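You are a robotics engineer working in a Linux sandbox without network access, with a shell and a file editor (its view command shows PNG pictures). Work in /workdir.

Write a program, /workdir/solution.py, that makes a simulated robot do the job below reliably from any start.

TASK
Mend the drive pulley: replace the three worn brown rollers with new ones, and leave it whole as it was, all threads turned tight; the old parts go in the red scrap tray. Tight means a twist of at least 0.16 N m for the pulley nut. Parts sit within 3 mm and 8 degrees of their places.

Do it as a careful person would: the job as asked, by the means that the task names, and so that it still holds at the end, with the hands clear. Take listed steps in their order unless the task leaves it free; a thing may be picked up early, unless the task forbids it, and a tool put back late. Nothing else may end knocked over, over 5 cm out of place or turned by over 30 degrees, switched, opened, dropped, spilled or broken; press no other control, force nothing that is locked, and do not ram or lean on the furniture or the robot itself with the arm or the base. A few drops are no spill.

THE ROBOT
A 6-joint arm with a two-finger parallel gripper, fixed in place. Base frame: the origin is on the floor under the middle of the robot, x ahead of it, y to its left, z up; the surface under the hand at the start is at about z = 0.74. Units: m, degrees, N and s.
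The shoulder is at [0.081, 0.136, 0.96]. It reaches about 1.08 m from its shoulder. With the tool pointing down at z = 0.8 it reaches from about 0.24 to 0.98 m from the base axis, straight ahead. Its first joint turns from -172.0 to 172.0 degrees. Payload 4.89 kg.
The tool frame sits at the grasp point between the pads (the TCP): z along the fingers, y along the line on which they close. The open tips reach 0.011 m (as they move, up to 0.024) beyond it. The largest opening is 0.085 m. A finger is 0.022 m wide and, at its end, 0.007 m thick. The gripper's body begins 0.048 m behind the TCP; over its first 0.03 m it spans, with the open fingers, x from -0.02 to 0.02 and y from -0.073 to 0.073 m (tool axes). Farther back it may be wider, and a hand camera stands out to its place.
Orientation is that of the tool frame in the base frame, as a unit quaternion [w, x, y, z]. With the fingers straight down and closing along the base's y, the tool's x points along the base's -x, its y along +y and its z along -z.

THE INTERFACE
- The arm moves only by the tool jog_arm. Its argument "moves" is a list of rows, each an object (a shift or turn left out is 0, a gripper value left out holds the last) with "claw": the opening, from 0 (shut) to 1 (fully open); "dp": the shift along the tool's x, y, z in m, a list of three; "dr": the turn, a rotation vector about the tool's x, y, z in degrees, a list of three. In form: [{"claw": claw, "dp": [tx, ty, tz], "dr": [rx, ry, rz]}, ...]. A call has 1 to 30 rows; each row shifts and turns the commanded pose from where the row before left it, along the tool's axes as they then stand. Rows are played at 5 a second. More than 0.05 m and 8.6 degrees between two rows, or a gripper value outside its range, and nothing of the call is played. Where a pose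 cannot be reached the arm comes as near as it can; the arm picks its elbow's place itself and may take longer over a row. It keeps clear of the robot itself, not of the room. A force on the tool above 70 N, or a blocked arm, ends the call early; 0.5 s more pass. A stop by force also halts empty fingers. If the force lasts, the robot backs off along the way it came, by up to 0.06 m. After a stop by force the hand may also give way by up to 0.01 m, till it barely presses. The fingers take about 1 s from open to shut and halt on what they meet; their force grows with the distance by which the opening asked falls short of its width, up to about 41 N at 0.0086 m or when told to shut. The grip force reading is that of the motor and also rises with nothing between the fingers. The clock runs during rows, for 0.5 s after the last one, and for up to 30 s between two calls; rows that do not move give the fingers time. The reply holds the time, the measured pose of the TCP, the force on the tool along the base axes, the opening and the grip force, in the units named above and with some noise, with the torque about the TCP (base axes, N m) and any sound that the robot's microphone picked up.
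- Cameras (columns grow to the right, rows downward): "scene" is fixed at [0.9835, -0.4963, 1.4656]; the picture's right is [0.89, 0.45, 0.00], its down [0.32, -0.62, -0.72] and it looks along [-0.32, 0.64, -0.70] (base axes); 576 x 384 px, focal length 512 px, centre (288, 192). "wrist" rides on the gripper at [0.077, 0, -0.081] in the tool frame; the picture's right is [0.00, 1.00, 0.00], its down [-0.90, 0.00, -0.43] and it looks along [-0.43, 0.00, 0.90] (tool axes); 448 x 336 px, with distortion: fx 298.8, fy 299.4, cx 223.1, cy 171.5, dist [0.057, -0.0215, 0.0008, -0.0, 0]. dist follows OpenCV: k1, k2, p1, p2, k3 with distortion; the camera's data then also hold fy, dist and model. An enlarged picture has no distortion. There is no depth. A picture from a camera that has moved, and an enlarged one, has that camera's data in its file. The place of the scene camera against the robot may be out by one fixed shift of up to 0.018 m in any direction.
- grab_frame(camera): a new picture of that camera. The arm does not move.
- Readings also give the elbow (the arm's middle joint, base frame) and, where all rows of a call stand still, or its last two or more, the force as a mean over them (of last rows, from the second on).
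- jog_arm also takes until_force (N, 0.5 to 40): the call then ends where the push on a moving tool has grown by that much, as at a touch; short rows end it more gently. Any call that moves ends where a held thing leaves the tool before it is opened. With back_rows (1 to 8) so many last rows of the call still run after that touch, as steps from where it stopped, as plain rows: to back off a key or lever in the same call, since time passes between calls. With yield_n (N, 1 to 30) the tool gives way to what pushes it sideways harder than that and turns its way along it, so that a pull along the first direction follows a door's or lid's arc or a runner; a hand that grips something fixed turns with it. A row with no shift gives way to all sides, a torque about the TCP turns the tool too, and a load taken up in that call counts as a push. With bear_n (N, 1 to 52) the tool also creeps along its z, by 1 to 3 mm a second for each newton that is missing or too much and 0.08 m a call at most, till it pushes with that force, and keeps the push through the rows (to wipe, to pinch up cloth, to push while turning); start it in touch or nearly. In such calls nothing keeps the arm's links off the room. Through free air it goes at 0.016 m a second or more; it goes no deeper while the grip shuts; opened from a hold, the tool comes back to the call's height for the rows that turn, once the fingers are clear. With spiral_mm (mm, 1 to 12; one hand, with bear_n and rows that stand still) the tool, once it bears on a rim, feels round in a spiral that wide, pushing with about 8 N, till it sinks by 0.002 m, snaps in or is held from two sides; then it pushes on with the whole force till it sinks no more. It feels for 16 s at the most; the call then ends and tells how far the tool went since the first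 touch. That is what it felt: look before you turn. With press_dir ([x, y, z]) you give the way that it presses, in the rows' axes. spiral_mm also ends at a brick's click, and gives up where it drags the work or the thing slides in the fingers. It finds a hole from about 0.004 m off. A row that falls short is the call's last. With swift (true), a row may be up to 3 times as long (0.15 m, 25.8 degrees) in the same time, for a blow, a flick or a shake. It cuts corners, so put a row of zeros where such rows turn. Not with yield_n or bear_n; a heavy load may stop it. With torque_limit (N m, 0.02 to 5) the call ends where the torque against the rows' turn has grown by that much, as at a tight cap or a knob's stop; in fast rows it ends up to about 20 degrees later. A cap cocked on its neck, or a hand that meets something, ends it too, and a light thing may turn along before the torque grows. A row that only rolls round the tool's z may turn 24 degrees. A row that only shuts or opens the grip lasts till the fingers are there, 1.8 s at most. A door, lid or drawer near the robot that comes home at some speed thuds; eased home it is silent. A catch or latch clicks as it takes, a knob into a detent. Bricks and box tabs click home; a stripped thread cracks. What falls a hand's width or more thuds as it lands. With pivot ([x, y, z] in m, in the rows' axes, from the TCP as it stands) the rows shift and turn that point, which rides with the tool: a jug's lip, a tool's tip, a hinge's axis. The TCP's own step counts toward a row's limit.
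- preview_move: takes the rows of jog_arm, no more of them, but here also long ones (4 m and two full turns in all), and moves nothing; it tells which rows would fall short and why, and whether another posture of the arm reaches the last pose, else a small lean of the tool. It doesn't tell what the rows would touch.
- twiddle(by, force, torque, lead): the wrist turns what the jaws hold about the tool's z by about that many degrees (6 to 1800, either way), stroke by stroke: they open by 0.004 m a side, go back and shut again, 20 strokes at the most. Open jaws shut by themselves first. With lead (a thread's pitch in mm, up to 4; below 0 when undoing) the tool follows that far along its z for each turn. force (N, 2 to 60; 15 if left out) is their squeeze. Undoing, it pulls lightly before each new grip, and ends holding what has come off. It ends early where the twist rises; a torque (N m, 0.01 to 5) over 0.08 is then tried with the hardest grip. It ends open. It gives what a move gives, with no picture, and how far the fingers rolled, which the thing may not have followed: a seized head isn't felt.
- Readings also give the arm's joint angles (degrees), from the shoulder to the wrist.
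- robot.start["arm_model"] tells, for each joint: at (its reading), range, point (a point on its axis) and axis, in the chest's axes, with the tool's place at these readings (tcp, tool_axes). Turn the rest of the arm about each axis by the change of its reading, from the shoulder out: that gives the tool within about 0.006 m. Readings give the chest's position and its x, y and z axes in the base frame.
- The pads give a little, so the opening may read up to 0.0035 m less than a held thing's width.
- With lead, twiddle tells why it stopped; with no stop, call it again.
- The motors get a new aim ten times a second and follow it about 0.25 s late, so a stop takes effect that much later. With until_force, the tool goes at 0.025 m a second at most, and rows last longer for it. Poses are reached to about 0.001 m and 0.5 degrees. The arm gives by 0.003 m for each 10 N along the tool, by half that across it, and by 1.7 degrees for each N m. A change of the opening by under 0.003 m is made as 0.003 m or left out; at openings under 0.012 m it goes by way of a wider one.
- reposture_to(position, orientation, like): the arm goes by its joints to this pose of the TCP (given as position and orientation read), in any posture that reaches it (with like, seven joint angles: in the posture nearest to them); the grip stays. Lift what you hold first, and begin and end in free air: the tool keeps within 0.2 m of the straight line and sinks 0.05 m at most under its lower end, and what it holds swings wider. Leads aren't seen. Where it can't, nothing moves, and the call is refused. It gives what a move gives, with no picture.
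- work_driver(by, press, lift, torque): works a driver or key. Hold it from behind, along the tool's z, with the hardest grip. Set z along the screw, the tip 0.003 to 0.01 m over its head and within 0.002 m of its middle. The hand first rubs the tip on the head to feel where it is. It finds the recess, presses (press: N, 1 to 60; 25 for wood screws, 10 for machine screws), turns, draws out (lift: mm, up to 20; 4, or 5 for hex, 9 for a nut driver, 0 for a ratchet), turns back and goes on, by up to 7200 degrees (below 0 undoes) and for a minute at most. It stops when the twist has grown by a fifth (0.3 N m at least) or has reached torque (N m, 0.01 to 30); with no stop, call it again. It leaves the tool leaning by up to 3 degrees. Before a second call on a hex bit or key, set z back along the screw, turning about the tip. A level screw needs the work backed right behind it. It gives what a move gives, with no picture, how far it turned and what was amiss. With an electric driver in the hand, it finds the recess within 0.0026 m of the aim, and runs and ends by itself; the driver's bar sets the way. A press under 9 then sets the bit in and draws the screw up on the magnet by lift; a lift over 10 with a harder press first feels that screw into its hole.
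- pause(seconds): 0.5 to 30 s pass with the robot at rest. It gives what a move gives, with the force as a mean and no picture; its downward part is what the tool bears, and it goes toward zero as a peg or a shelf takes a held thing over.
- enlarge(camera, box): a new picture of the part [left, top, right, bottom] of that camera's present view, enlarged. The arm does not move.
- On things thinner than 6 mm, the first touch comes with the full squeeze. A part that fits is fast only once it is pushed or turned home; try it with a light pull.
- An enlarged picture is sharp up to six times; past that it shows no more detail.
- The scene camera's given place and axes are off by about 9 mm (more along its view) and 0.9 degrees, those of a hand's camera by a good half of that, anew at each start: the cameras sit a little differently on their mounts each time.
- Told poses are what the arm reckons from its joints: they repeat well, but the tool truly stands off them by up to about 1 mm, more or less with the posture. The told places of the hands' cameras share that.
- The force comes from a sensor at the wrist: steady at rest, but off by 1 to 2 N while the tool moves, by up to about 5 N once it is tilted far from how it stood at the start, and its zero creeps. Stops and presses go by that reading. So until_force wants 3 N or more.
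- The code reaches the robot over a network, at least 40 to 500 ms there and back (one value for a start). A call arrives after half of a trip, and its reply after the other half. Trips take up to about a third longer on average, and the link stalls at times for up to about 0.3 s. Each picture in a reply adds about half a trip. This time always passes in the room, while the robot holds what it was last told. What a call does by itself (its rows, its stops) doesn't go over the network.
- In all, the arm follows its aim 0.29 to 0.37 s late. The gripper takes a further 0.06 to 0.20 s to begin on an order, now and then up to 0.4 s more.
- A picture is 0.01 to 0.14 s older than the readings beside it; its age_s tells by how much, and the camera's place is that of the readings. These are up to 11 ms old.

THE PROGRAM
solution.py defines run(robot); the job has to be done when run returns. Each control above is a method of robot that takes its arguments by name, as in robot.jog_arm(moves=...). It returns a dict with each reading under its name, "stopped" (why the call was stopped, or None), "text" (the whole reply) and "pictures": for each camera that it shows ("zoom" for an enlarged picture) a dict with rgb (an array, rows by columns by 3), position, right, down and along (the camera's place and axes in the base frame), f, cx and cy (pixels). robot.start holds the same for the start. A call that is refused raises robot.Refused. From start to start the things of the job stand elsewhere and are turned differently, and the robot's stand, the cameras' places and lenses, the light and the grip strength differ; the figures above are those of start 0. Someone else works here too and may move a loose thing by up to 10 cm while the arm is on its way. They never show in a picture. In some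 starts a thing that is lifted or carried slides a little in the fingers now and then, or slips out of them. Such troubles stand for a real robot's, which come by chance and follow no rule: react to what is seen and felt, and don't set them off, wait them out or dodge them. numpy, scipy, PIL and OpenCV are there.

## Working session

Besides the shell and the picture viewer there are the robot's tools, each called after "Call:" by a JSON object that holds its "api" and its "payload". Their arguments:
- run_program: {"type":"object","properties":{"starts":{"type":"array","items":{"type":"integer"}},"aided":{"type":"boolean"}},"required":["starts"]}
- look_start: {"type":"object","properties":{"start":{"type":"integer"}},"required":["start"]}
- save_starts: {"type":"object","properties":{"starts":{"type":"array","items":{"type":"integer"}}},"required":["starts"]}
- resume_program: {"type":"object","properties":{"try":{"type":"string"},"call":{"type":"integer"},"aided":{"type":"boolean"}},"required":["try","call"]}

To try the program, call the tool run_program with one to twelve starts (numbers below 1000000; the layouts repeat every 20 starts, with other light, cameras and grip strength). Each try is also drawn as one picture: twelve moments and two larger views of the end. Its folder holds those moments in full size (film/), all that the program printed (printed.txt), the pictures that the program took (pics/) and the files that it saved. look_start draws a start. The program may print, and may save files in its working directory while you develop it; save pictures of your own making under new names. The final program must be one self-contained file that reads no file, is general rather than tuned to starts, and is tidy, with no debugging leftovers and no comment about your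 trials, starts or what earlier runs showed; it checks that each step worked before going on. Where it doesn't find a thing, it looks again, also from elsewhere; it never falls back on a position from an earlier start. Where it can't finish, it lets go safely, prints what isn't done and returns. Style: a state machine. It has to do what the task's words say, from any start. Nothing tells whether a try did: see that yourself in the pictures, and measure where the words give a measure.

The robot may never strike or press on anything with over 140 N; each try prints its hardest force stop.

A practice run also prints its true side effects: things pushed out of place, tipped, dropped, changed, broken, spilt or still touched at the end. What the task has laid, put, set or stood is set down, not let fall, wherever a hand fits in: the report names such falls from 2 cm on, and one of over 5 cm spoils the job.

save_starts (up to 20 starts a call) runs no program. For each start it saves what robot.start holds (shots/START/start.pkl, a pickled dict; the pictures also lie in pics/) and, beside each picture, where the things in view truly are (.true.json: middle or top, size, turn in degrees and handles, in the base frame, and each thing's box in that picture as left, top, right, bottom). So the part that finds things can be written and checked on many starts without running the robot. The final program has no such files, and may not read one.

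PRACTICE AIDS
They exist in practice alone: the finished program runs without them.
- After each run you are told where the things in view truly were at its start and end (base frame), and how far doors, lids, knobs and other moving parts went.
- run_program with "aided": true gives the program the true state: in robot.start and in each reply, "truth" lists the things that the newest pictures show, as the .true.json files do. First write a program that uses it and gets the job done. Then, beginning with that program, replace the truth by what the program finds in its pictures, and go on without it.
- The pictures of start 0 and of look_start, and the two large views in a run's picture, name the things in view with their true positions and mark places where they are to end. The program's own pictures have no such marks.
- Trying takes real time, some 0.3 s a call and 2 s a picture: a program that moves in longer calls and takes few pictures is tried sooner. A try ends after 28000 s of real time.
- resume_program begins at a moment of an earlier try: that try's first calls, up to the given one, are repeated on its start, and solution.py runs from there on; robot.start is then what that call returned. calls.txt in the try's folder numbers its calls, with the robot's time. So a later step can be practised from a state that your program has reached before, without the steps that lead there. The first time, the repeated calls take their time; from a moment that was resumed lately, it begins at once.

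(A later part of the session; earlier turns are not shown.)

```bash
cd /workdir && wc -l src/*.py && cat src/e_job.py
```

```text
  186 src/a_geometry.py
  134 src/b_parts.py
  246 src/c_vision.py
  227 src/d_robot.py
  732 src/e_job.py
 1525 total

# ----------------------------------------------------------------------------------------------------------- the job

HIGH, LOW, TRAVEL = 320.0, 160.0, 136.0     # heights of the TCP over the bench: overview, close view, carrying
ON_A_LEVEL = (6, 6, 0, 0, 0, 10)            # how far a pose may be off: shifts and turns along x, y and z
LYING = (6, 6, 3, 3, 3, 10)
ANYWHERE = (6, 6, 15, 12, 12, 12)
FAINT, SEEN, SURE = 0.4, 0.65, 0.8          # coverage needed of a thing where it is expected, elsewhere, beyond doubt
TRIES = 10                                  # at one step
SETBACKS = 6                                # bumps and failed checks in all


@dataclass(eq=False)
class Part:
    kind: Kind
    pose: Pose = None           # where it was last seen or set down
    seat: Pose = None           # its place on the pulley
    seated: bool = False
    spot: np.ndarray = None     # the place on the mat that is kept for it


@dataclass(eq=False)
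class Step:
    part: Part
    goal: str                   # 'mat', 'tray' or 'pulley'
    tries: int = 0
    misses: tuple = ()          # the tool's poses in which the fingers did not get the part

    def __str__(self):
        return f'{self.part.kind.name} to the {self.goal}'


@dataclass
class Hold:
    tool: Pose
    cost: float = 0.0
    width: float = 0.0          # of the part between the fingers
    opening: float = 0.0
    aside: float = None         # if the part cannot be fitted from this hold: the tilt at which it is set down anew


def sits(pose, seat):
    return length(pose.p - seat.p) < 3 and length(np.cross(pose.z, seat.z)) < math.sin(math.radians(7))


def holds_on(kind, pose):
    """The ways to take a part: as it is fitted, or so as to bring it nearer or to topple it the right way up."""
    def hold(y, z, tilt, width, depth):
        tool = Pose.from_axes(pose.p, y, z).turned(y * tilt)
        return tool.moved(-tool.z * (tip_reach(width) - depth))

    if kind.rolls:
        axes = [(y, unit(y * y[2] - Z)) for y in (pose.z, -pose.z)]
    else:
        z = pose.z if kind.two_way and pose.z[2] < 0 else -pose.z
        z = -Z if angle_between(z, -Z) < 6 else z
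        axes = [(unit(np.cross(z, pose.R @ bearing(spin))), z) for spin in np.arange(90, 450, kind.period or 30)]
    for y, z in axes if misfit(kind, pose.z) < (40 if kind.radius < 20 else 65) else ():
        for tilt in 0, 15, -15, 28, -28:
            tool = hold(y, z, tilt, kind.width, kind.depth - (0 if kind.rolls else abs(tilt) / 7))
            yield Hold(tool, 15 * abs(tilt), kind.width, kind.opening, None if kind.rolls else tilt or None)
    if kind.radius < 20:
        across = unit(np.cross(Z, pose.z))
        for y in (across, -across) if abs(pose.z[2]) < 0.9 else map(bearing, range(0, 360, 30)):
            for tilt, aside in (0, 0), (25, 25), (-25, -25), (-25, 45), (0, 48), (45, -25):
                after = misfit(kind, turn(y * (aside - tilt)) @ pose.z)
                if after < topple_angle(kind) - 8 or 90 < after < misfit(kind, pose.z) - 65:
                    tool = hold(y, -Z, tilt, 2 * kind.radius, 1.5)
                    yield Hold(tool, 300 + 2 * abs(tilt) + 3 * after, 2 * kind.radius, 2 * kind.radius + 9, aside)


class Job:
    """The state machine: each state is a method that does one thing, checks it, and returns the next state."""

    def __init__(self, robot):
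        self.robot = robot
        self.arm = Arm(robot)
        self.eyes = Eyes(robot, self.arm)
        self.bench = BENCH
        self.pulley = None
        self.mat = None
        self.overviews = []
        self.nut, self.spacer, self.plate, self.tray = (Part(kind) for kind in (NUT, SPACER, PLATE, TRAY))
        self.parts = [self.nut, self.spacer, self.plate, self.tray]
        self.rollers, self.scrapped = [], []    # those that belong in the pulley, and those that are in the tray
        self.steps = [Step(part, 'mat') for part in (self.nut, self.spacer, self.plate)]
        self.stages = [('open the pulley', self.inspect), ('change the rollers', self.check_rollers),
                       ('close the pulley and tighten its nut', self.check_all)]    # each ends with a check
        self.setbacks = 0
        self.threaded = True                    # the nut is on its thread
        self.first_shot = None                  # the shot in which the present part was found
        self.hold = None                        # how it is taken
        self.held = None                        # its pose in the tool's frame
        self.aim = None                         # the tool's pose for setting it down
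        self.idle_push = 0.0                    # the force reading with nothing touched

    def run(self):
        state = self.find_pulley
        while state:
            try:
                state = state()
            except Slipped:
                state = self.after_slip
            except Bumped:
                state = self.after_bump
            except (Stuck, self.robot.Refused) as reason:
                state = self.when_stuck(reason)

    @property
    def step(self):
        return self.steps[0]

    @property
    def part(self):
        return self.steps[0].part

    def count_try(self):
        self.step.tries += 1
        if self.step.tries > TRIES:
            raise Stuck(f'too many tries at bringing the {self.step}')

    def count_setback(self, what):
        self.setbacks += 1
        if self.setbacks > SETBACKS:
            raise Stuck(what)

    # ------------------------------------------------------------------------------------------------- what is where

    def look(self, target, height, half, roll=None, slant=8.0):
        """Go to that height over the target and take a shot of it."""
        roll = np.clip(roll_of(self.arm.pose), -100, 100) if roll is None else roll
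        view = self.eyes.viewpoint(target, self.bench + height, roll, slant)
        self.arm.travel(view, self.bench + TRAVEL, opening=FULL_OPENING, settle=True)
        return self.eyes.wrist(target, half)

    def surroundings(self, part):
        """The solids of all known things but this one."""
        others = [other.kind.shape.at(other.pose) for other in self.parts if other is not part and other.pose]
        return join([HOUSING.at(self.pulley), *others]).plain()

    def pockets(self):
        """The poses of rollers in the six pockets."""
        return [Pose.from_axes(self.pulley.p + POCKET_RADIUS * out + POCKET_HEIGHT * Z, Z, np.cross(Z, out))
                for out in map(bearing, self.pulley.yaw + np.arange(0, 360, 60))]

    def over_pulley(self, place, margin=0.0):
        return length(level(place - self.pulley.p)) < RIM_RADIUS + margin

    def in_tray(self, place):
        return np.all(np.abs(self.tray.pose.inverse().apply(place)) < (60, 50, 12))

    def taken(self, place, part):
        """Whether another small part is known to be at that place."""
        return any(length(other.pose.p - place) < 11 for other in self.parts
                   if other is not part and other.pose and max(other.kind.radius, part.kind.radius) < 20)

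    def free_spot(self, part):
        others = [other for other in self.parts if other is not part]
        filled = [(other.pose.p, 1.4 * other.kind.radius) for other in others if other.pose]
        filled += [(other.spot, 1.4 * other.kind.radius) for other in others if other.spot is not None]
        for place in self.mat.free_places(part.kind.radius + 8, filled):
            if within_reach(tool_pose(place + Z * 60, 0)):
                return place
        raise Stuck(f'there is no room on the mat for the {part.kind.name}')

    def hints(self, part, shots, centre, half):
        """Places where the shots show something like the part, the likeliest first."""
        kind, found = part.kind, []
        for shot in shots:
            found += spots(shot, kind, np.append(centre[:2], self.bench + kind.half + 4), half, 8)
            if part is not self.tray and self.over_pulley(centre, half):
                floor = PLATE.seat - 4.7 if self.plate.seated else POCKET_HEIGHT if kind.radius < 20 else RIM_TOP + 10
                found += spots(shot, kind, self.pulley.p + Z * (floor + kind.half + 4), RIM_RADIUS + kind.radius, 8)
        places = []
        for _, place in sorted(found, key=lambda spot: -spot[0]):
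            new = all(length(place - other) > 1.5 * kind.radius for other in places)
            on_top, within = place[2] > self.bench + 30, self.over_pulley(place)
            if new and on_top == within and not self.taken(place, part) and self.mat.near(place):
                places.append(place)
        return places

    def sightings(self, part):
        """Places to look at for the part, each with the height to look from: where it was, then wherever it seems."""
        centre = part.pose.p if part.pose else self.pulley.p
        if part.pose:
            yield centre, TRAVEL if part.kind.radius < 20 else LOW + 36
        else:
            yield from ((place, HIGH) for place in self.hints(part, self.overviews, centre, 360)[:2])
        for roll, half in (0, 140), (0, 400), (120, 400), (-120, 400):
            shot = self.look(centre, HIGH, half, roll, 20)
            yield from ((place, HIGH) for place in self.hints(part, [shot], centre, half)[:3])
        yield from ((place, HIGH) for place in self.hints(part, [self.eyes.scene()], self.pulley.p, 500)[:3])

    def candidates(self, part, shot, place):
        """Coverage, pose and shot for each thing near that place that may be the part."""
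        kind, hiders = part.kind, self.surroundings(part)
        for pocket in self.pockets() if kind.rolls else ():
            if length(level(pocket.p - place)) < 25:
                yield *match(shot, kind.shape, [pocket], 2, ON_A_LEVEL, hiders), shot
        if part.pose and length(part.pose.p - place) < 1:
            yield *match_turned(shot, kind, part.pose, 5, ON_A_LEVEL, hiders), shot
        for spot in self.hints(part, [shot], place, kind.radius + 30)[:2]:
            close = self.eyes.wrist(spot, 1.4 * kind.radius + 10)
            floor, span = spot[2] - kind.half - 4, 4 + kind.radius / 4
            for turns, spread in (resting_turns(kind), LYING), (leaning_turns(kind), ANYWHERE):
                poses = [Pose(close.on_level(close.project(spot), floor + rest_height(kind, R)), R) for R in turns]
                coverage, pose = match(close, kind.shape, poses, span, spread, hiders)
                if coverage > FAINT:
                    yield *match_turned(close, kind, pose, 2, spread, hiders), close

    def recognise(self, part, shot, place):
        """If the part shows near that place, note its pose and return the shot that shows it best."""
        best = SEEN, None, None
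        for coverage, pose, close in self.candidates(part, shot, place):
            if coverage > best[0] and close.colour_share(part.kind, pose) > 0.15 and not self.taken(pose.p, part):
                best = coverage + 0.05, pose, close
                if coverage > SURE:
                    break
        if best[1]:
            self.note(part, best[1])
        return best[2]

    def find(self, part):
        """Look for the part until it is seen, note its pose, and return the shot."""
        for place, height in self.sightings(part):
            shot = self.recognise(part, self.look(place, height, part.kind.radius + 35), place)
            if shot:
                return shot
        raise Stuck(f'the {part.kind.name} is nowhere to be seen')

    def note(self, part, pose):
        """Take the pose as the part's, turned as nearly like its last one as its symmetry allows."""
        period = part.kind.period
        if part.pose and period:
            options = [Pose(pose.p, pose.R @ turn(Z * spin)) for spin in np.arange(0, 360, period)]
            pose = min(options, key=lambda option: angle_between(option.x, part.pose.x))
        if part is self.tray:
            for roller in self.scrapped:
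                roller.pose = pose * part.pose.inverse() * roller.pose
        part.pose = pose

    def feel_top(self):
        """Touch the top of the nut, and tell how much higher it is than expected."""
        touch = tool_pose(self.pulley.p + Z * (NUT.seat + NUT.half + tip_reach(0)), 0)
        self.arm.travel(touch.moved(Z * 22), self.bench + TRAVEL, opening=0)
        left = self.arm.feel(touch, 10, force=3.0)
        self.arm.move(touch.moved(Z * 25))
        if left is None:
            raise Stuck('the pulley nut is not where the pictures show it')
        return left

    # ------------------------------------------------------------------------------------------------------ the stages

    def find_pulley(self):
        middle = np.append(SHOULDER[:2], self.bench + PLATE.seat)
        guesses = [place for _, place in spots(self.eyes.scene(), PULLEY, middle, 950, 3)]
        for guess in guesses + [middle + 650 * bearing(angle) for angle in (0, -30, 30, -60, 60, -90, 90)]:
            shot = self.look(guess, HIGH, 300, 0, 20)
            for _, place in spots(shot, PULLEY, guess, 300, 2):
                coverage, pose = match_turned(self.look(place, HIGH, 80, 0, 20), PULLEY, Pose(place), 25, LYING)
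                if coverage > SEEN - 0.1:
                    self.pulley = Pose.upright(np.append(pose.p[:2], self.bench), pose.yaw)
                    return self.survey
        raise Stuck('the drive pulley is nowhere to be seen')

    def survey(self):
        """See the pulley from three sides, feel its height, and so learn where it and the wrist camera truly are."""
        plate, close, self.overviews = self.pulley.moved(Z * PLATE.seat), [], []
        for roll, heights in (120, (HIGH, LOW)), (-120, (LOW, HIGH)), (0, (HIGH, LOW)):
            for height in heights:
                shot = self.look(plate.p, height, 300 if height == HIGH else 68, roll, 15 if height == HIGH else 24)
                (self.overviews if height == HIGH else close).append(shot)
        shots, spread = close + self.overviews, (20, 20, 0, 0, 0, 5, 6, 6, 6, 1, 1, 1)
        starts = [match_turned(shot, PULLEY, plate, 20, LYING)[1] for shot in shots]
        self.pulley = fit(shots, PULLEY.shape, plate, spread, starts=starts)[0].moved(-Z * PLATE.seat)
        self.bench += self.feel_top()
        plate, fix = fit(shots, PULLEY.shape, self.pulley.raised_to(self.bench + PLATE.seat), spread, starts=starts)
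        for shot in shots:
            shot.camera *= fix
        if min(shot.coverage(PULLEY.shape, plate) for shot in close) < FAINT:
            self.count_setback('the views of the pulley do not agree')
            return self.find_pulley
        self.eyes.fix *= fix
        self.pulley = plate.moved(-Z * PLATE.seat)
        self.mat = Mat(self.overviews, self.pulley.p)
        for part in self.plate, self.spacer, self.nut:
            part.pose = part.seat = self.pulley.moved(Z * part.kind.seat)
< truncated lines 295-430 >
....pose], 3, ON_A_LEVEL, hiders)
            if part is self.nut:
                pose = Pose(part.pose.p, pose.R)
        else:
            own = match(shot, kind.shape, [part.pose], 10, LYING, hiders)[1]
            shots = [self.first_shot, shot]
            pose = fit(shots, kind.shape, part.pose, ANYWHERE, hiders, starts=[part.pose, own])[0]
            coverage = min(view.coverage(kind.shape, pose, hiders) for view in shots)
        if coverage < (FAINT if part.seated else SEEN - 0.1):
            part.seated = part is self.nut and self.threaded
            return self.locate
        self.note(part, pose)
        self.hold = self.best_hold(roll_of(hold.tool))
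        return self.grasp

    def close_on_part(self):
        """Shut the fingers, and tell whether they have the part as planned."""
        kind, width = self.part.kind, self.hold.width
        self.idle_push = self.arm.push
        self.arm.shut()
        if not width - (1.5 if width == kind.width else 6) < self.arm.width < width + 1.5:
            self.arm.open(max(self.hold.opening, self.arm.width + 5))
            return False
        self.arm.grip = self.arm.width
        held = self.arm.pose.inverse() * self.part.pose
        axis = Y * np.sign(held.z[1]) if kind.rolls and width == kind.width else held.z * (1, 0, 1)
        self.held = held.moved(-Y * held.p[1]).turned(swing(held.z, axis))
        return True

    def grasp(self):
        part, tool = self.part, self.hold.tool
        self.line_up(tool, self.hold.opening)
        left = self.arm.feel(tool, 0) or 0.0
        deep = left < (2.5 if part.seated else 3.5)
        shallow = not deep and not part.seated and self.step.misses and left < rest_height(part.kind, part.pose.R)
        if (deep or shallow) and self.close_on_part():
            if part is self.nut and self.threaded:
                return self.unscrew if self.step.goal == 'mat' else self.screw_on
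            return self.set_aside if shallow and self.hold.aside is None else self.carry
        self.step.misses += (tool,)
        self.arm.move(self.hover(tool))
        return self.locate

    # ------------------------------------------------------------------------------------------------- setting it down

    @property
    def goal(self):
        """Where the held part goes next."""
        return self.step.goal if self.hold.aside is None else 'aside'

    def holds_at_seat(self):
        """The ways to bring the held part into its seat: one for each turn that its symmetry allows."""
        kind, seat = self.part.kind, self.part.seat
        for spin in np.arange(0, 360, 180 if kind.rolls else kind.period or 30):
            if kind.period:
                tool = Pose(seat.p, seat.R @ turn(Z * spin) @ self.held.R.T)
            else:
                tool = Pose.from_axes(seat.p, turn(Z * spin) @ (seat.z if kind.rolls else Y), -Z)
            axis = tool.R @ self.held.z
            tool = tool.turned(swing(axis, seat.z * np.sign(axis @ seat.z)))
            yield Hold(tool.moved(-tool.R @ self.held.p), 150 if kind is PLATE and spin else 0)

    def holds_over(self, floor, tilts):
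        """The ways to set the held part on that place."""
        for yaw in range(0, 360, 30):
            for tilt in tilts:
                R = Pose.from_axes(floor, bearing(yaw), -Z).R @ turn(Y * tilt)
                middle = floor + Z * rest_height(self.part.kind, R @ self.held.R)
                yield Hold(Pose(middle - R @ self.held.p, R), 10 * abs(tilt))

    def place_in_tray(self):
        self.find(self.tray)
        places = [self.tray.pose.apply(np.array([x, y, 0.0])) for x in (-32, 0, 32) for y in (-18, 18)]
        free = [place for place in places if all(length(level(place - old.pose.p)) > 30 for old in self.scrapped)]
        return np.append(min(free or places, key=lambda place: length(place - SHOULDER))[:2], self.bench + TRAY_FLOOR)

    def carry(self):
        """Lift the part clear and bring it over its goal."""
        part, here = self.part, self.arm.pose
        part.seated = False
        if here.p[2] < self.bench + TRAVEL - 3:
            self.arm.move(drawn_in(here.raised_to(self.bench + TRAVEL + 2)))
        if self.goal == 'pulley':
            holds = self.holds_at_seat()
        elif self.goal == 'tray':
            holds = self.holds_over(self.place_in_tray(), range(-30, 31, 10))
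        else:
            part.spot = self.free_spot(part) if part.spot is None else part.spot
            holds = self.holds_over(part.spot, [self.hold.aside or 0])
        roll = -ROLL_LIMIT if part is self.nut and self.goal == 'pulley' else 0.0
        self.aim = self.roomiest(holds, self.arm.width + 5, roll).tool
        over = self.aim.moved(-self.aim.z * 28)
        if self.goal == 'pulley' and not part.kind.rolls:
            over = self.aim.moved(Z * (SHAFT_TOP + 8 + part.kind.half - part.kind.seat))
        self.arm.travel(over, self.bench + TRAVEL, settle=True)
        return self.align if self.goal == 'pulley' else self.set_down

    def set_aside(self):
        """Have the held part set on the mat, to be taken anew."""
        self.hold.aside = 0.0
        return self.carry

    def align(self):
        """See how the part sits in the fingers, where it may have slid, and line it up with its seat."""
        kind, tool = self.part.kind, self.arm.pose
        expected, hiders = tool * self.held, self.surroundings(self.part)
        shot = self.eyes.wrist(expected.p, kind.radius + 12)
        coverage, pose = match(shot, kind.shape, [expected], 1, (0.7, 0.4, 0.3, 0.3, 0.5, 2), hiders, tool.R)
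        if not kind.rolls and (coverage < SURE or length(pose.p - expected.p) > 1.5):
            slid = [expected.moved(tool.z * slide) for slide in (0, 2, 4, 6)]
            other = match(shot, kind.shape, slid, 6, (4, 0.5, 3, 1, 10, 5), hiders, tool.R)
            coverage, pose = other if other[0] > coverage else (coverage, pose)
        if coverage > FAINT:
            self.held = tool.inverse() * pose
        if misfit(kind, pose.z) > 8 or coverage < SEEN - 0.1 and not kind.rolls:
            return self.set_aside
        self.aim = min((hold.tool for hold in self.holds_at_seat()), key=lambda aim: angle_between(aim.x, self.aim.x))
        return self.start_nut if kind is NUT else self.fit_in

    def feel_for_seat(self, aim, beyond, slack, force):
        """Lower the held part straight down, shifting it a little wherever it lands early; tell whether it got there."""
        for x, y in (0, 0), (0, 1), (0, -1), (1, 0), (-1, 0), (2, 0), (-2, 0):
            self.idle_push = self.arm.push
            left = self.arm.feel(aim.moved(0.9 * level(x * aim.x + y * aim.y)), beyond, force, -Z)
            if left is not None and left < slack:
                return True
            self.arm.move(self.arm.pose.moved(Z * 6))
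        return False

    def fit_in(self):
        kind = self.part.kind
        if self.feel_for_seat(self.aim, 7, 4.0 if kind.rolls else 2.2, 4.5 if kind.rolls else 7.0):
            return self.release
        return self.set_aside

    def set_down(self):
        part = self.part
        left = self.arm.feel(self.aim, 8, 4.5)
        if left is not None and left < 8:
            return self.release
        self.count_try()
        if self.goal != 'tray':
            self.mat.block(part.spot, part.kind.radius + 10)
            part.spot = None
        return self.carry

    def release(self):
        """Let go, draw back, and see that the part lies where it should."""
        part, kind, goal = self.part, self.part.kind, self.goal
        part.pose = self.arm.pose * self.held
        self.arm.open(self.arm.width + (4.5 if goal == 'pulley' and kind.rolls else 9))
        self.arm.move(self.hover(self.arm.pose), settle=True)
        if goal == 'aside':
            return self.locate
        shot = self.eyes.wrist(part.pose.p, kind.radius + 14)
        expected = part.pose.raised_to((self.aim * self.held).p[2])
        coverage, pose = match(shot, kind.shape, [expected], 6, (4, 4, 0, 2, 2, 6), self.surroundings(part))
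        if coverage > FAINT:
            self.note(part, pose)
        if goal == 'pulley':
            part.seated = coverage > FAINT and sits(pose, part.seat)
            return self.step_done if part.seated else self.locate
        if goal == 'tray':
            if shot.colour_share(TRAY, part.pose) < 0.4:
                return self.locate
            self.scrapped.append(part)
        return self.step_done

    # --------------------------------------------------------------------------------------------------------- the nut

    def stroke(self, roll, step, axis=Z, **options):
        """Turn the held nut along its thread up to that roll, and follow its pose; tell whether it got there."""
        before = roll_of(self.arm.pose)
        whole = self.arm.play(screw_rows(roll - before, step, axis), **options)
        turned = roll_of(self.arm.pose) - before
        self.nut.pose = self.nut.pose.turned(-Z * turned).moved(-Z * PITCH * turned / 360)
        return whole

    def on_thread(self):
        """Pull lightly at the held nut, and tell whether the thread holds it."""
        height = self.arm.pose.p[2]
        for pulls in range(1, 7):
            self.arm.play([{'dp': [0.0, 0.0, -0.002]}] + still(1))
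            if self.arm.pose.p[2] > height + 2.5:
                break
            if self.arm.push < self.idle_push - 3.0:
                self.arm.play([{'dp': [0.0, 0.0, 0.002 * min(pulls, 2)]}])
                return True
        return False

    def leave_nut(self):
        self.arm.open(NUT.opening)
        self.arm.move(self.hover(self.arm.pose))

    def regrip(self):
        """Open, turn the hand back, and take the nut anew; tell whether it is held by its flats."""
        self.arm.open(NUT.opening)
        self.hold = self.best_hold()
        self.arm.move(self.hold.tool)
        if self.close_on_part():
            return True
        self.arm.move(self.hover(self.hold.tool))
        return False

    def unscrew(self):
        self.stroke(-ROLL_LIMIT, 23)
        self.threaded = self.on_thread()
        if not self.threaded:
            return self.carry
        if self.nut.pose.p[2] > self.bench + SHAFT_TOP + 2 * NUT.half:
            raise Stuck('the pulley nut does not come off')
        return self.unscrew if self.regrip() else self.locate

    def start_nut(self):
        """Rest the nut on the end of the thread and turn it till the thread holds it."""
        aim = self.aim.moved(Z * THREAD_LENGTH)
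        for _ in range(3):
            if not self.feel_for_seat(aim, 4, 2.0, 4.0):
                break
            self.nut.pose = Pose(self.nut.seat.p + Z * THREAD_LENGTH, (self.arm.pose * self.held).R)
            self.arm.play([{'dp': [0.0, 0.0, 0.001]}])
            self.stroke(ROLL_LIMIT, 8, -self.held.z, pivot=(self.held.p / 1000).tolist(), torque_limit=0.15)
            self.threaded = self.nut.seated = self.on_thread()
            if self.threaded:
                self.nut.pose = Pose.upright(self.nut.pose.p, self.nut.pose.yaw)
                return self.screw_on if self.regrip() else self.locate
            self.arm.move(self.arm.pose.moved(Z * 8), aim.moved(Z * 12))
        return self.set_aside

    def screw_on(self):
        gap = self.nut.pose.p[2] - self.nut.seat.p[2]
        if gap < -4:
            raise Stuck('the pulley nut turns without getting tight')
        if self.stroke(ROLL_LIMIT, 23 if gap > 2.2 else 8, torque_limit=0.1 if gap < 3 else 0.15):
            return self.screw_on if self.regrip() else self.locate
        if self.nut.pose.p[2] - self.nut.seat.p[2] < 3:
            return self.tighten
        self.count_setback('the pulley nut binds on its thread')
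        self.steps.insert(0, Step(self.nut, 'mat'))
        return self.unscrew if self.regrip() else self.locate

    def tighten(self):
        """Turn on in small steps till the twist is well over the least that counts as tight."""
        if roll_of(self.arm.pose) > ROLL_LIMIT - 60 and not self.regrip():
            return self.locate
        last = 0.0
        for _ in range(18):
            self.stroke(roll_of(self.arm.pose) + 3, 4)
            slipping = self.arm.width > self.arm.grip + 1.0
            if min(last, self.arm.twist) > (1.3 * TIGHT if slipping else TIGHTEN_TO):
                self.leave_nut()
                return self.step_done
            last = self.arm.twist
        return self.screw_on if self.regrip() else self.locate

    # -------------------------------------------------------------------------------------------- troubles and endings

    def after_slip(self):
        """Guess where the lost part has fallen: back into its seat, or to the bench below the hand."""
        part = self.part
        pose = self.arm.pose * self.held
        if part is self.nut and self.threaded:
            self.leave_nut()
            return self.locate
        part.seated = False
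        if length(level(pose.p - part.seat.p)) < 8:
            part.pose = Pose(part.seat.p + Z * (THREAD_LENGTH if part is self.nut else 0), pose.R)
        else:
            part.pose = pose.raised_to(self.bench + rest_height(part.kind, pose.R))
        return self.locate

    def after_bump(self):
        self.count_setback('the hand keeps meeting something on its way')
        self.arm.move(drawn_in(self.arm.pose.raised_to(max(self.arm.pose.p[2] + 20, self.bench + TRAVEL))))
        if self.arm.grip:
            return self.carry
        return self.next_step if self.mat else self.find_pulley

    def when_stuck(self, reason):
        """A worn roller that has fallen into the tray may stay there if it cannot be taken again."""
        if self.steps and self.step.goal == 'tray' and not self.arm.grip and self.in_tray(self.part.pose.p):
            self.scrapped.append(self.part)
            return self.step_done
        return self.give_up(reason)

    def clear_hand(self):
        here = self.arm.pose
        self.arm.move(drawn_in(here.raised_to(max(here.p[2], self.bench + LOW + 60))))

    def finish(self):
        self.clear_hand()
        print('Done: the worn rollers are in the tray, the new ones are in, and the pulley nut is tight.')

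    def give_up(self, reason):
        """Say what is not done, set down what the hand holds, and take the hand away."""
        print(f'Not finished: {reason}.')
        print('Stages not done:', '; '.join(name for name, _ in self.stages))
        print('Steps left of the first of them:', '; '.join(map(str, self.steps)) or 'its check')
        with suppress(Slipped, Bumped, Stuck, self.robot.Refused):
            if self.arm.grip and not (self.part is self.nut and self.threaded):
                self.set_aside()
                self.carry()
                self.arm.feel(self.aim, 10, 4.5)
            if self.arm.grip:
                self.arm.open(self.arm.width + 9)
            self.clear_hand()


def run(robot):
    Job(robot).run()
```

```bash
cd /workdir && sed -n 288,440p src/e_job.py
```

```text
            part.seated, part.spot = True, self.free_spot(part)
        self.nut.pose = match_turned(close[-1], NUT, self.nut.seat, 1, ON_A_LEVEL)[1]
        return self.next_step

    def look_inside(self, roll):
        return self.look(self.pulley.p + Z * POCKET_HEIGHT, LOW, 68, roll, 10)

    def inspect(self):
        """Look into the open pulley, find the worn rollers and the tray, and plan the exchange."""
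        pockets, hiders = self.pockets(), HOUSING.at(self.pulley).plain()
        for roll in None, 60, -60:
            shot = self.look_inside(roll)
            shares = [shot.colour_share(WORN, pocket, hiders) for pocket in pockets]
            order = np.argsort(shares)[::-1]
            if shares[order[2]] > 2 * shares[order[3]] + 0.1:
                break
        else:
            raise Stuck('the worn rollers cannot be told from the others')
        self.find(self.tray)
        worn, sound = ([Part(kind, pockets[i], pockets[i], True) for i in sorted(numbers)]
                       for kind, numbers in ((WORN, order[:3]), (SOUND, order[3:])))
        new = [Part(NEW, seat=roller.seat) for roller in worn]
        self.parts += worn + sound + new
        self.rollers = sound + new
        self.steps = [Step(roller, 'tray') for roller in worn] + [Step(roller, 'pulley') for roller in new]
        return self.stage_done

    def check_rollers(self):
        """See that all six rollers lie in their pockets, and plan the closing."""
        astray = self.rollers
        for roll in None, 60, -60:
            shot = self.look_inside(roll)
            fits = [match(shot, one.kind.shape, [one.seat], 3, ON_A_LEVEL, self.surroundings(one)) for one in astray]
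            astray = [one for one, (coverage, pose) in zip(astray, fits) if coverage < FAINT or not sits(pose, one.seat)]
            if not astray:
                self.steps = [Step(part, 'pulley') for part in (self.plate, self.spacer, self.nut)]
                return self.stage_done
        self.count_setback('a roller does not stay in its pocket')
        for roller in astray:
            roller.seated = False
            self.steps.append(Step(roller, 'pulley'))
        return self.next_step

    def check_all(self):
        """Feel that the nut stands as low as it did at first, and see that the worn rollers are still in the tray."""
        if self.feel_top() > 1.5:
            self.steps = [Step(self.nut, 'mat'), Step(self.nut, 'pulley')]
        else:
            shot = self.find(self.tray)
            for roller in [one for one in self.scrapped if not self.recognise(one, shot, one.pose.p)]:
                self.find(roller)
            self.steps = [Step(roller, 'tray') for roller in self.scrapped if not self.in_tray(roller.pose.p)]
            self.scrapped = [roller for roller in self.scrapped if self.in_tray(roller.pose.p)]
        if not self.steps:
            return self.finish
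        self.count_setback('the work does not pass its check')
        return self.next_step

    def next_step(self):
        return self.locate if self.steps else self.stages[0][1]

    def stage_done(self):
        self.stages.pop(0)
        return self.next_step

    def step_done(self):
        self.steps.pop(0)
        return self.next_step

    # --------------------------------------------------------------------------------------------------- taking a part

    def roomiest(self, holds, opening, roll=0.0):
        """Of the holds that the arm can get to, the cheapest, counting also roll and lack of room for the hand."""
        around, best, lowest = self.surroundings(self.part), None, math.inf

        def room(hold, tool):
            points = tool.apply(hand_points(hold.opening or opening))
            return min(around.distance(points), points[:, 2].min() - self.bench, 3.0)

        holds = [hold for hold in holds if abs(roll_of(hold.tool)) < ROLL_LIMIT and within_reach(hold.tool)]
        for cost, hold in sorted(((hold.cost + abs(roll_of(hold.tool) - roll), hold) for hold in holds), key=lambda c: c[0]):
            if cost < lowest:
                cost += 60 * (3.0 - room(hold, hold.tool))
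                if cost < lowest and room(hold, self.hover(hold.tool)) > 1:
                    best, lowest = hold, cost
        if not best:
            raise Stuck(f'the hand has no room to bring the {self.step}')
        return best

    def hover(self, tool):
        """The tool's pose drawn back along its axis, to where the fingers are clear of the part and of the shaft."""
        back = 30.0
        if self.over_pulley(tool.p):
            back = max(back, min(70.0, self.bench + SHAFT_TOP + 26 - tool.p[2]))
        return tool.moved(-tool.z * back)

    def best_hold(self, roll=None):
        """The hold to use on the present part; the threaded nut is taken so as to leave the wrist a long stroke."""
        part, pose = self.part, self.part.pose
        if part.seated and part.kind.rolls:     # the fingers pass between the guide fin and the next rollers
            inwards = (1.2, 2.0, 0.4)[len(self.step.misses) % 3]
            pose = pose.moved(inwards * unit(level(self.pulley.p - pose.p)))
        holds = [hold for hold in holds_on(part.kind, pose) if not (part.seated and hold.cost)]
        for hold in holds:
            hold.cost += sum(100 for miss in self.step.misses if length(miss.p - hold.tool.p) < 4
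                             and abs(miss.y @ hold.tool.y) > 0.95)
        if roll is None and part is self.nut and self.threaded:
            roll = ROLL_LIMIT if self.step.goal == 'mat' else -ROLL_LIMIT
        return self.roomiest(holds, 0, roll or 0.0)

    def line_up(self, tool, opening=None):
        """Get onto the line along which the tool goes to that pose."""
        here = self.arm.pose
        over = tool.moved(-tool.z * np.clip((tool.p - here.p) @ tool.z, 20, 70))
        wider = opening and abs(opening - self.arm.width) > 2.5
        if wider or length(over.p - here.p) > 4 or length(turn_vector(over.R.T @ here.R)) > 4:
            self.arm.travel(over, self.bench + TRAVEL, opening=opening if wider else None)

    def locate(self):
        self.count_try()
        part = self.part
        if not part.seated:
            self.first_shot = self.find(part)
            if self.arm.pose.p[2] > self.bench + HIGH - 10:     # seen from afar only
                self.first_shot = self.find(part)
            part.seated = part.kind.rolls and any(sits(part.pose, pocket) for pocket in self.pockets())
        return self.approach

    def approach(self):
        """Hover over the part and take a second look, which gives its height and shows that it is still there."""
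        part, kind = self.part, self.part.kind
        hold = self.best_hold()
        self.arm.travel(self.hover(hold.tool), self.bench + TRAVEL, opening=hold.opening, settle=True)
        shot, hiders = self.eyes.wrist(part.pose.p, kind.radius + 14), self.surroundings(part)
        if part.seated:
            coverage, pose = match(shot, kind.shape, [part.pose], 3, ON_A_LEVEL, hiders)
            if part is self.nut:
                pose = Pose(part.pose.p, pose.R)
        else:
            own = match(shot, kind.shape, [part.pose], 10, LYING, hiders)[1]
            shots = [self.first_shot, shot]
            pose = fit(shots, kind.shape, part.pose, ANYWHERE, hiders, starts=[part.pose, own])[0]
            coverage = min(view.coverage(kind.shape, pose, hiders) for view in shots)
        if coverage < (FAINT if part.seated else SEEN - 0.1):
            part.seated = part is self.nut and self.threaded
            return self.locate
        self.note(part, pose)
        self.hold = self.best_hold(roll_of(hold.tool))
        return self.grasp

    def close_on_part(self):
        """Shut the fingers, and tell whether they have the part as planned."""
        kind, width = self.part.kind, self.hold.width
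```

```bash
cd /workdir && cat src/d_robot.py src/b_parts.py
```

```text
# --------------------------------------------------------------------------------------------------------- the robot

FULL_OPENING = 85.0
ROLL_LIMIT, SWING_LIMIT = 166.0, 110.0     # of the last joint and of the first
SHOULDER = np.array([60.0, 0.0, 960.0])
ARM_OFFSET, ARM_LENGTH, WRIST_LINK, HAND_LENGTH = 134.0, 817.0, 100.0, 242.0


class Slipped(Exception):
    """The held part has left the fingers."""


class Bumped(Exception):
    """A move through free air met something or fell short."""


class Stuck(Exception):
    """The job cannot go on."""


def tip_reach(width):
    """How far the fingertips stand out beyond the TCP at that opening."""
    return math.sqrt(57.15 ** 2 - (width / 2 - 5.5) ** 2) - 32.9


def finger_blocks(width):
    tip, inner = tip_reach(width), width / 2
    return [((-11, 11), (inner, inner + 7.5), (tip - 6, tip)),
            ((-11, 11), (inner, inner + 12), (tip - 42, tip - 6)),
            ((-19, 19), (inner, inner + 28), (tip - 60, tip - 42)),
            ((-20, 20), (0, 73), (tip - 110, tip - 60))]


def hand_shape(width):
    """The fingers, a little oversize, as things that hide edges."""
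    return join(block(*(np.add(side, (-0.7, 0.7)) for side in sides)) for sides in finger_blocks(width)).around(2)


def hand_points(width):
    """Points on the fingers, the gripper's body and its camera, for judging how much room they have."""
    blocks = finger_blocks(width) + [((-65, 100), (0, 45), (-130, -72)), ((-45, 45), (0, 45), (-220, -130))]
    points = np.vstack([np.stack(np.meshgrid(*(np.linspace(*side, count) for side, count in zip(sides, (7, 3, 5)))), -1)
                        .reshape(-1, 3) for sides in blocks])
    return np.vstack([points, points * (1, -1, 1)])


def wrist_link(p, z):
    """Direction of the wrist's last link but one, from which the roll counts, and the way from shoulder to wrist."""
    wrist = p - HAND_LENGTH * z - SHOULDER
    radius = max(length(level(wrist)), ARM_OFFSET)
    side = bearing(math.degrees(math.atan2(wrist[1], wrist[0]) - math.asin(ARM_OFFSET / radius)) + 90)
    link = unit(np.cross(side, z))
    return link, wrist + WRIST_LINK * link - ARM_OFFSET * side


def roll_of(pose):
    link = wrist_link(pose.p, pose.z)[0]
    return math.degrees(math.atan2(np.cross(link, pose.x) @ pose.z, link @ pose.x))


def tool_pose(p, roll, z=-Z):
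    return Pose.from_axes(p, np.cross(z, turn(z * roll) @ wrist_link(p, z)[0]), z)


def within_reach(pose):
    """Whether the arm gets there, neither stretched out nor folded up, clear of the bench and of the robot's body."""
    way = wrist_link(pose.p, pose.z)[1]
    clear = SHOULDER[2] + way[2] > BENCH + 165 and angle_between(level(way), X) < SWING_LIMIT
    return clear and 0.25 < length(way) / ARM_LENGTH < 0.985


def drawn_in(pose):
    """The tool's pose, moved towards the robot by as little as brings it within reach."""
    poses = [pose.moved(unit(level(SHOULDER - pose.p)) * shift) for shift in range(0, 600, 10)]
    return next(filter(within_reach, poses), pose)


def rows_through(poses):
    steps = [a.inverse() * b for a, b in zip(poses, poses[1:])]
    return [{'dp': (step.p / 1000).tolist(), 'dr': turn_vector(step.R).tolist()} for step in steps]


def screw_rows(angle, step, axis):
    """Rows that turn the tool about that axis of its frame along the thread; above zero it is screwed in."""
    count = max(1, math.ceil(abs(angle) / step))
    share = axis * angle / count
    return [{'dp': (share * PITCH / 360e3).tolist(), 'dr': share.tolist()} for _ in range(count)]


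def still(count):
    return [{'dp': [0.0, 0.0, 0.0]} for _ in range(count)]


class Arm:
    """Moves the tool, keeps its latest readings, and notices when a held part is lost."""

    def __init__(self, robot):
        self.robot = robot
        self.grip = None
        self.read(robot.start)

    def read(self, reply):
        w, x, y, z = reply['orientation']
        self.pose = Pose(1000 * np.array(reply['position']), Rotation.from_quat([x, y, z, w]).as_matrix())
        self.width = 1000 * reply['gripper_width']
        self.push, self.twist = reply['force'][2], reply['torque'][2]
        self.joints = reply['joint angles']

    def play(self, rows, **options):
        """Play the rows, and tell whether they ran to their end."""
        for first in range(0, len(rows), 30):
            reply = self.robot.jog_arm(moves=rows[first:first + 30], **options)
            self.read(reply)
            if self.grip and reply['stopped'] and 'until_force' not in options:
                self.read(self.robot.jog_arm(moves=still(1)))
            if self.grip and self.width < self.grip / 2:
                self.grip = None
                raise Slipped
            if reply['stopped']:
                return False
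        return True

    def between(self, start, goal, step, step_turn):
        """Poses on the straight way from start to goal, with the roll going round the way that the wrist can."""
        rolls = roll_of(start), roll_of(goal)
        angle = abs(rolls[1] - rolls[0]) + angle_between(start.z, goal.z)
        angle += angle_between(level(start.p - SHOULDER), level(goal.p - SHOULDER))
        count = max(1, math.ceil(length(goal.p - start.p) / step), math.ceil(angle / step_turn))
        return [tool_pose(start.p + share * (goal.p - start.p), rolls[0] + share * (rolls[1] - rolls[0]),
                          unit(start.z + share * (goal.z - start.z))) for share in np.arange(1, count + 1) / count]

    def move(self, *goals, opening=None, settle=False):
        """Go through the goals in free air."""
        poses = [self.pose]
        for goal in goals:
            poses += self.between(poses[-1], goal, 24 if self.grip else 45, 15 if self.grip else 22)
            poses.append(poses[-1])
        rows = rows_through(poses if settle else poses[:-1]) + still(settle)
        if opening is not None and not self.grip:
            rows[0]['claw'] = opening / FULL_OPENING
        whole = self.play(rows, swift=any(length(row.get('dr', 0)) > 8.5 for row in rows))
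        if whole and length(self.pose.p - goals[-1].p) > 10 and min(self.pose.p[2], goals[-1].p[2]) > BENCH + 280:
            self.swing_to(goals[-1])
        if not whole or length(self.pose.p - goals[-1].p) > 10:
            raise Bumped

    def swing_to(self, goal):
        """Go there by the joints, for where the robot's own body bars the straight way."""
        x, y, z, w = Rotation.from_matrix(goal.R).as_quat()
        with suppress(self.robot.Refused):
            self.read(self.robot.reposture_to(position=(goal.p / 1000).tolist(), orientation=[w, x, y, z],
                                              like=[*self.joints[:6], roll_of(goal)]))

    def travel(self, goal, height, opening=None, settle=False):
        """Rise to that height at least, cross over, and come down on the goal."""
        turning = abs(roll_of(goal) - roll_of(self.pose)) + angle_between(goal.z, self.pose.z)
        if length(np.cross(goal.p - self.pose.p, goal.z)) < 12 and turning < 12:
            return self.move(goal, opening=opening, settle=settle)
        heights = sorted({height, max(height, self.pose.p[2] - 30, goal.p[2] - 30)})
        up, down = ([drawn_in(pose.raised_to(z)) for z in heights if pose.p[2] < z - 2] for pose in (self.pose, goal))
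        if self.pose.p[2] < height - 20 and opening is not None and not self.grip:
            self.move(up.pop(0))
        return self.move(*up, *down[::-1], goal, opening=opening, settle=settle)

    def feel(self, goal, beyond, force=4.0, along=None):
        """Line up and go to the goal and beyond, by default along the tool, till a touch; return the way left to go."""
        along = goal.z if along is None else along
        for end in 16.0, -beyond:     # the halt on the way takes the backlash out of the last stretch
            way = (goal.p - self.pose.p) @ along
            if end > 0 and way < end + 8:
                continue
            marks = [mark for mark in (*np.arange(way, 6, -5.0), *np.arange(min(way, 6), end, -1.5)) if end < mark < way]
            poses = self.between(self.pose, goal.moved(-along * way), 5, 5)
            poses += [goal.moved(-along * mark) for mark in (*marks, end)]
            if not self.play(rows_through([self.pose] + poses), until_force=force):
                return (goal.p - self.pose.p) @ along
        return None

    def shut(self):
        self.play([{'claw': 0.0}])

    def open(self, opening):
        self.grip = None
        self.play([{'claw': opening / FULL_OPENING}])


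class Eyes:
    """Takes enlarged pictures, and knows where the wrist camera sits on the hand."""

    def __init__(self, robot, arm):
        self.robot, self.arm = robot, arm
        self.lens = robot.start['pictures']['wrist']
        told = self.told(self.lens)
        self.mount = arm.pose.inverse() * told
        self.offset = (told.p - arm.pose.p) @ told.R
        self.fix = Pose()

    @staticmethod
    def told(picture):
        axes = np.column_stack([picture[name] for name in ('right', 'down', 'along')])
        return Pose(1000 * np.array(picture['position']), Rotation.from_matrix(axes).as_matrix())

    def scene(self):
        picture = self.robot.grab_frame(camera='scene')['pictures']['scene']
        return Shot(picture, self.told(picture), Shape())

    def wrist(self, target, half):
        """A shot that shows at least half that far to each side of the target, as far as the camera's view goes."""
        local = (self.arm.pose * self.mount * self.fix).inverse().apply(target)
        size = np.array(self.lens['rgb'].shape[1::-1])
        box = size * np.clip(2 * half * self.lens['f'] / local[2] / size[1], 1 / 6, 1)
        middle = np.array([self.lens['cx'], self.lens['cy']]) + self.lens['f'] * local[:2] / local[2]
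        corner = np.clip(middle - box / 2, 0, size - box)
        reply = self.robot.enlarge(camera='wrist', box=[int(value) for value in (*corner, *(corner + box))])
        picture = reply['pictures']['zoom']
        axes = self.told(picture).R
        camera = Pose(self.arm.pose.p + axes @ self.offset, axes) * self.fix
        return Shot(picture, camera, hand_shape(self.arm.width).at(self.arm.pose))

    def viewpoint(self, target, height, roll, slant):
        """The tool's pose, at that height and roll, from which the target shows that far from straight below."""
        pose = tool_pose(np.append(target[:2], height), roll)
        camera = (pose * self.mount).p
        shift = pose.x * ((camera[2] - target[2]) * math.tan(math.radians(slant)) - self.mount.p[0])
        return drawn_in(tool_pose(pose.p + shift, roll))


# --------------------------------------------------------------------------------------------------------- the things

BENCH = 740.0           # rough height of the bench; the true one is felt
PITCH = 1.25            # of the pulley nut's right-hand thread
THREAD_LENGTH = 7.6     # from where the nut rests on the thread's end to its seat
TIGHT = 0.16            # N m
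TIGHTEN_TO = 0.28       # N m
SHAFT_TOP = 94.2        # this and the following heights count from the bench
RIM_TOP = 50.2
RIM_RADIUS = 54.6
POCKET_RADIUS = 31.0
POCKET_HEIGHT = 46.0
TRAY_FLOOR = 4.0


@dataclass
class Kind:
    """What a sort of part looks like and how it is held.  Its frame has z along its axis and lies in its middle."""
    name: str
    shape: Shape
    colour: tuple           # ranges of its warmth and greenness
    radius: float
    half: float             # half of its length along the axis
    period: float = 0.0     # turn about the axis after which it looks the same; 0 if it is round
    width: float = 0.0      # between the fingers
    opening: float = 0.0    # of the fingers on their way to it
    depth: float = 0.0      # by which the fingertips reach past its middle
    seat: float = 0.0       # height of its middle on the pulley
    two_way: bool = False   # its two ends are alike
    rolls: bool = False     # it is fitted with its axis level, and held by its ends


def nut_shape():
    corners = polygon(6, 11.0, 30)
    ribs = join(line((*corner, -4.5), (*corner, 6.0)) for corner in corners)
    hexagon = prism(corners, -6.5, 6.5) + path(corners + corners[:1], 6.5) + ribs
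    return hexagon + cylinder(12.0, -6.5, -5.0).plain() + ring(11.9, -5.8) + ring(6.27, 6.5) + ring(6.27, -6.5)


def plate_shape():
    fork = [(39.6, -6.2), (52, -6.2), (52, -2.75), (43.2, -2.75), (43.2, 2.75), (52, 2.75), (52, 6.2), (39.6, 6.2)]
    guide = block((39.6, 52), (-6.2, 6.2), (-7.2, -0.4)) + path(fork + fork[:1], -0.4)
    hub = cylinder(13.6, -4.7, 7.2) + ring(13.6, 7.2) + ring(6.4, 7.2)
    return cylinder(51.6, -7.2, -4.7).plain() + ring(51.6, -4.7) + hub + guide.around(3, 30)


def roller_shape():
    ends = join(ring(9.6, end) + ring(6.8, end) + ring(3.6, end) for end in (-7.4, 7.4))
    return cylinder(10.0, -7.4, 7.4) + ends


def tray_shape():
    half = join(line((-50, y, 13.7), (50, y, 13.7)) for y in (52.5, 55))
    half += join(line((x, -40, 13.7), (x, 40, 13.7)) for x in (62.5, 65))
    half += block((-65, 65), (52.5, 55), (-14, 13.7)) + block((62.5, 65), (-55, 55), (-14, 13.7))
    return half.around(2) + block((-65, 65), (-55, 55), (-14, -10))


def housing_shape():
    """The open pulley, in a frame on the bench whose x axis runs through a pocket."""
    rim = ring(RIM_RADIUS, RIM_TOP) + ring(52.2, RIM_TOP) + block((52, 54.2), (-7.1, 7.1), (0, RIM_TOP)).around(24)
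    fin = block((44.6, 54), (-2, 2), (0, 66))
    shaft = cylinder(12.1, 0, 56).plain() + ring(12.1, 56) + cylinder(5, 0, SHAFT_TOP).plain() + ring(5, SHAFT_TOP)
    return cylinder(54, 0, 43).plain() + cylinder(6, 0, 91.5).plain() + rim + fin.around(3, 30) + shaft


GREY = ((-0.05, 0.45), (-0.12, 0.15))
NUT = Kind('pulley nut', nut_shape(), GREY, 12.0, 6.5, period=60, width=18.8, opening=32, depth=2.8, seat=89.5)
SPACER = Kind('spacer ring', disc(10.9, -6, 6) + ring(6.4, -6) + ring(6.4, 6), GREY, 11.0, 6.0,
              width=21.3, opening=34, depth=3.5, seat=77.0, two_way=True)
PLATE = Kind('ramp plate', plate_shape(), ((0.45, 1.2), (0.36, 0.9)), 52.0, 7.2,
             period=120, width=26.8, opening=37, depth=2.0, seat=63.7)
WORN = Kind('worn roller', roller_shape(), ((0.4, 1.1), (-0.4, -0.07)), 10.0, 7.5,
            width=15.2, opening=18, depth=1.5, two_way=True, rolls=True)
NEW = Kind('new roller', roller_shape(), ((-2.0, -0.5), (-0.35, 0.2)), 10.0, 7.5,
           width=15.2, opening=24, depth=1.5, two_way=True, rolls=True)
SOUND = Kind('white roller', roller_shape(), GREY, 10.0, 7.5,
             width=15.2, opening=18, depth=1.5, two_way=True, rolls=True)
TRAY = Kind('scrap tray', tray_shape(), ((0.6, 2.0), (-2.0, -0.55)), 60.0, 14.0, period=180)
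HOUSING = housing_shape()


def whole_pulley():
    """The closed pulley, in the ramp plate's frame, with those edges of the nut that do not depend on its turn."""
    stack = SPACER.shape.at(Pose(Z * SPACER.seat)) + (disc(12, -6.5, -5).plain() + ring(11.9, -5.8) + ring(6.27, 6.5)
                                                     + cylinder(10.2, -6.5, 6.5).plain()).at(Pose(Z * NUT.seat))
    rim = ring(RIM_RADIUS, RIM_TOP) + ring(52.2, RIM_TOP) + cylinder(RIM_RADIUS, 0, RIM_TOP).plain()
    return PLATE.shape + (stack + rim).at(Pose(-Z * PLATE.seat))


PULLEY = Kind('drive pulley', whole_pulley(), PLATE.colour, PLATE.radius, PLATE.half, period=120)


def spins(kind):
    """Turns about its own axis, finely enough spaced for a fit to begin from."""
    return [turn(Z * spin) for spin in np.arange(-kind.period / 2, kind.period / 2 + 1, 15 if kind.radius < 20 else 2.5)]


def tilted(tilts, step, limit=360):
    return [turn(Z * yaw) @ turn(Y * tilt) for tilt in tilts for yaw in range(0, limit, step)]


def resting_turns(kind):
    """The orientations in which a thing of that kind may lie on a level surface."""
    if kind.radius > 20:
        return spins(kind)
    if kind.two_way:
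        return spins(kind) + tilted([90], 15, 180)
    return spins(kind) + [turn(X * 180) @ R for R in spins(kind)] + tilted([100], 15)


def leaning_turns(kind):
    """The orientations in which it may lean against something."""
    return spins(kind) + tilted([15, 30, 45, 60] if kind.radius > 20 else [25, 50, 70], 30)


def misfit(kind, axis):
    """The angle by which a part with its axis in that direction is off the way it is fitted."""
    angle = angle_between(axis, Z)
    return abs(angle - 90) if kind.rolls else min(angle, 180 - angle) if kind.two_way else angle


def topple_angle(kind):
    """The misfit up to which a part that is let go falls back to the way it is fitted."""
    angle = math.degrees(math.atan2(kind.radius, kind.half))
    return 90 - angle if kind.rolls else angle


def rest_height(kind, R):
    """How far the middle of a thing so turned lies above its lowest point."""
    upright = abs(R[2, 2])
    return kind.half * upright + kind.radius * math.sqrt(max(0.0, 1 - upright ** 2))
```

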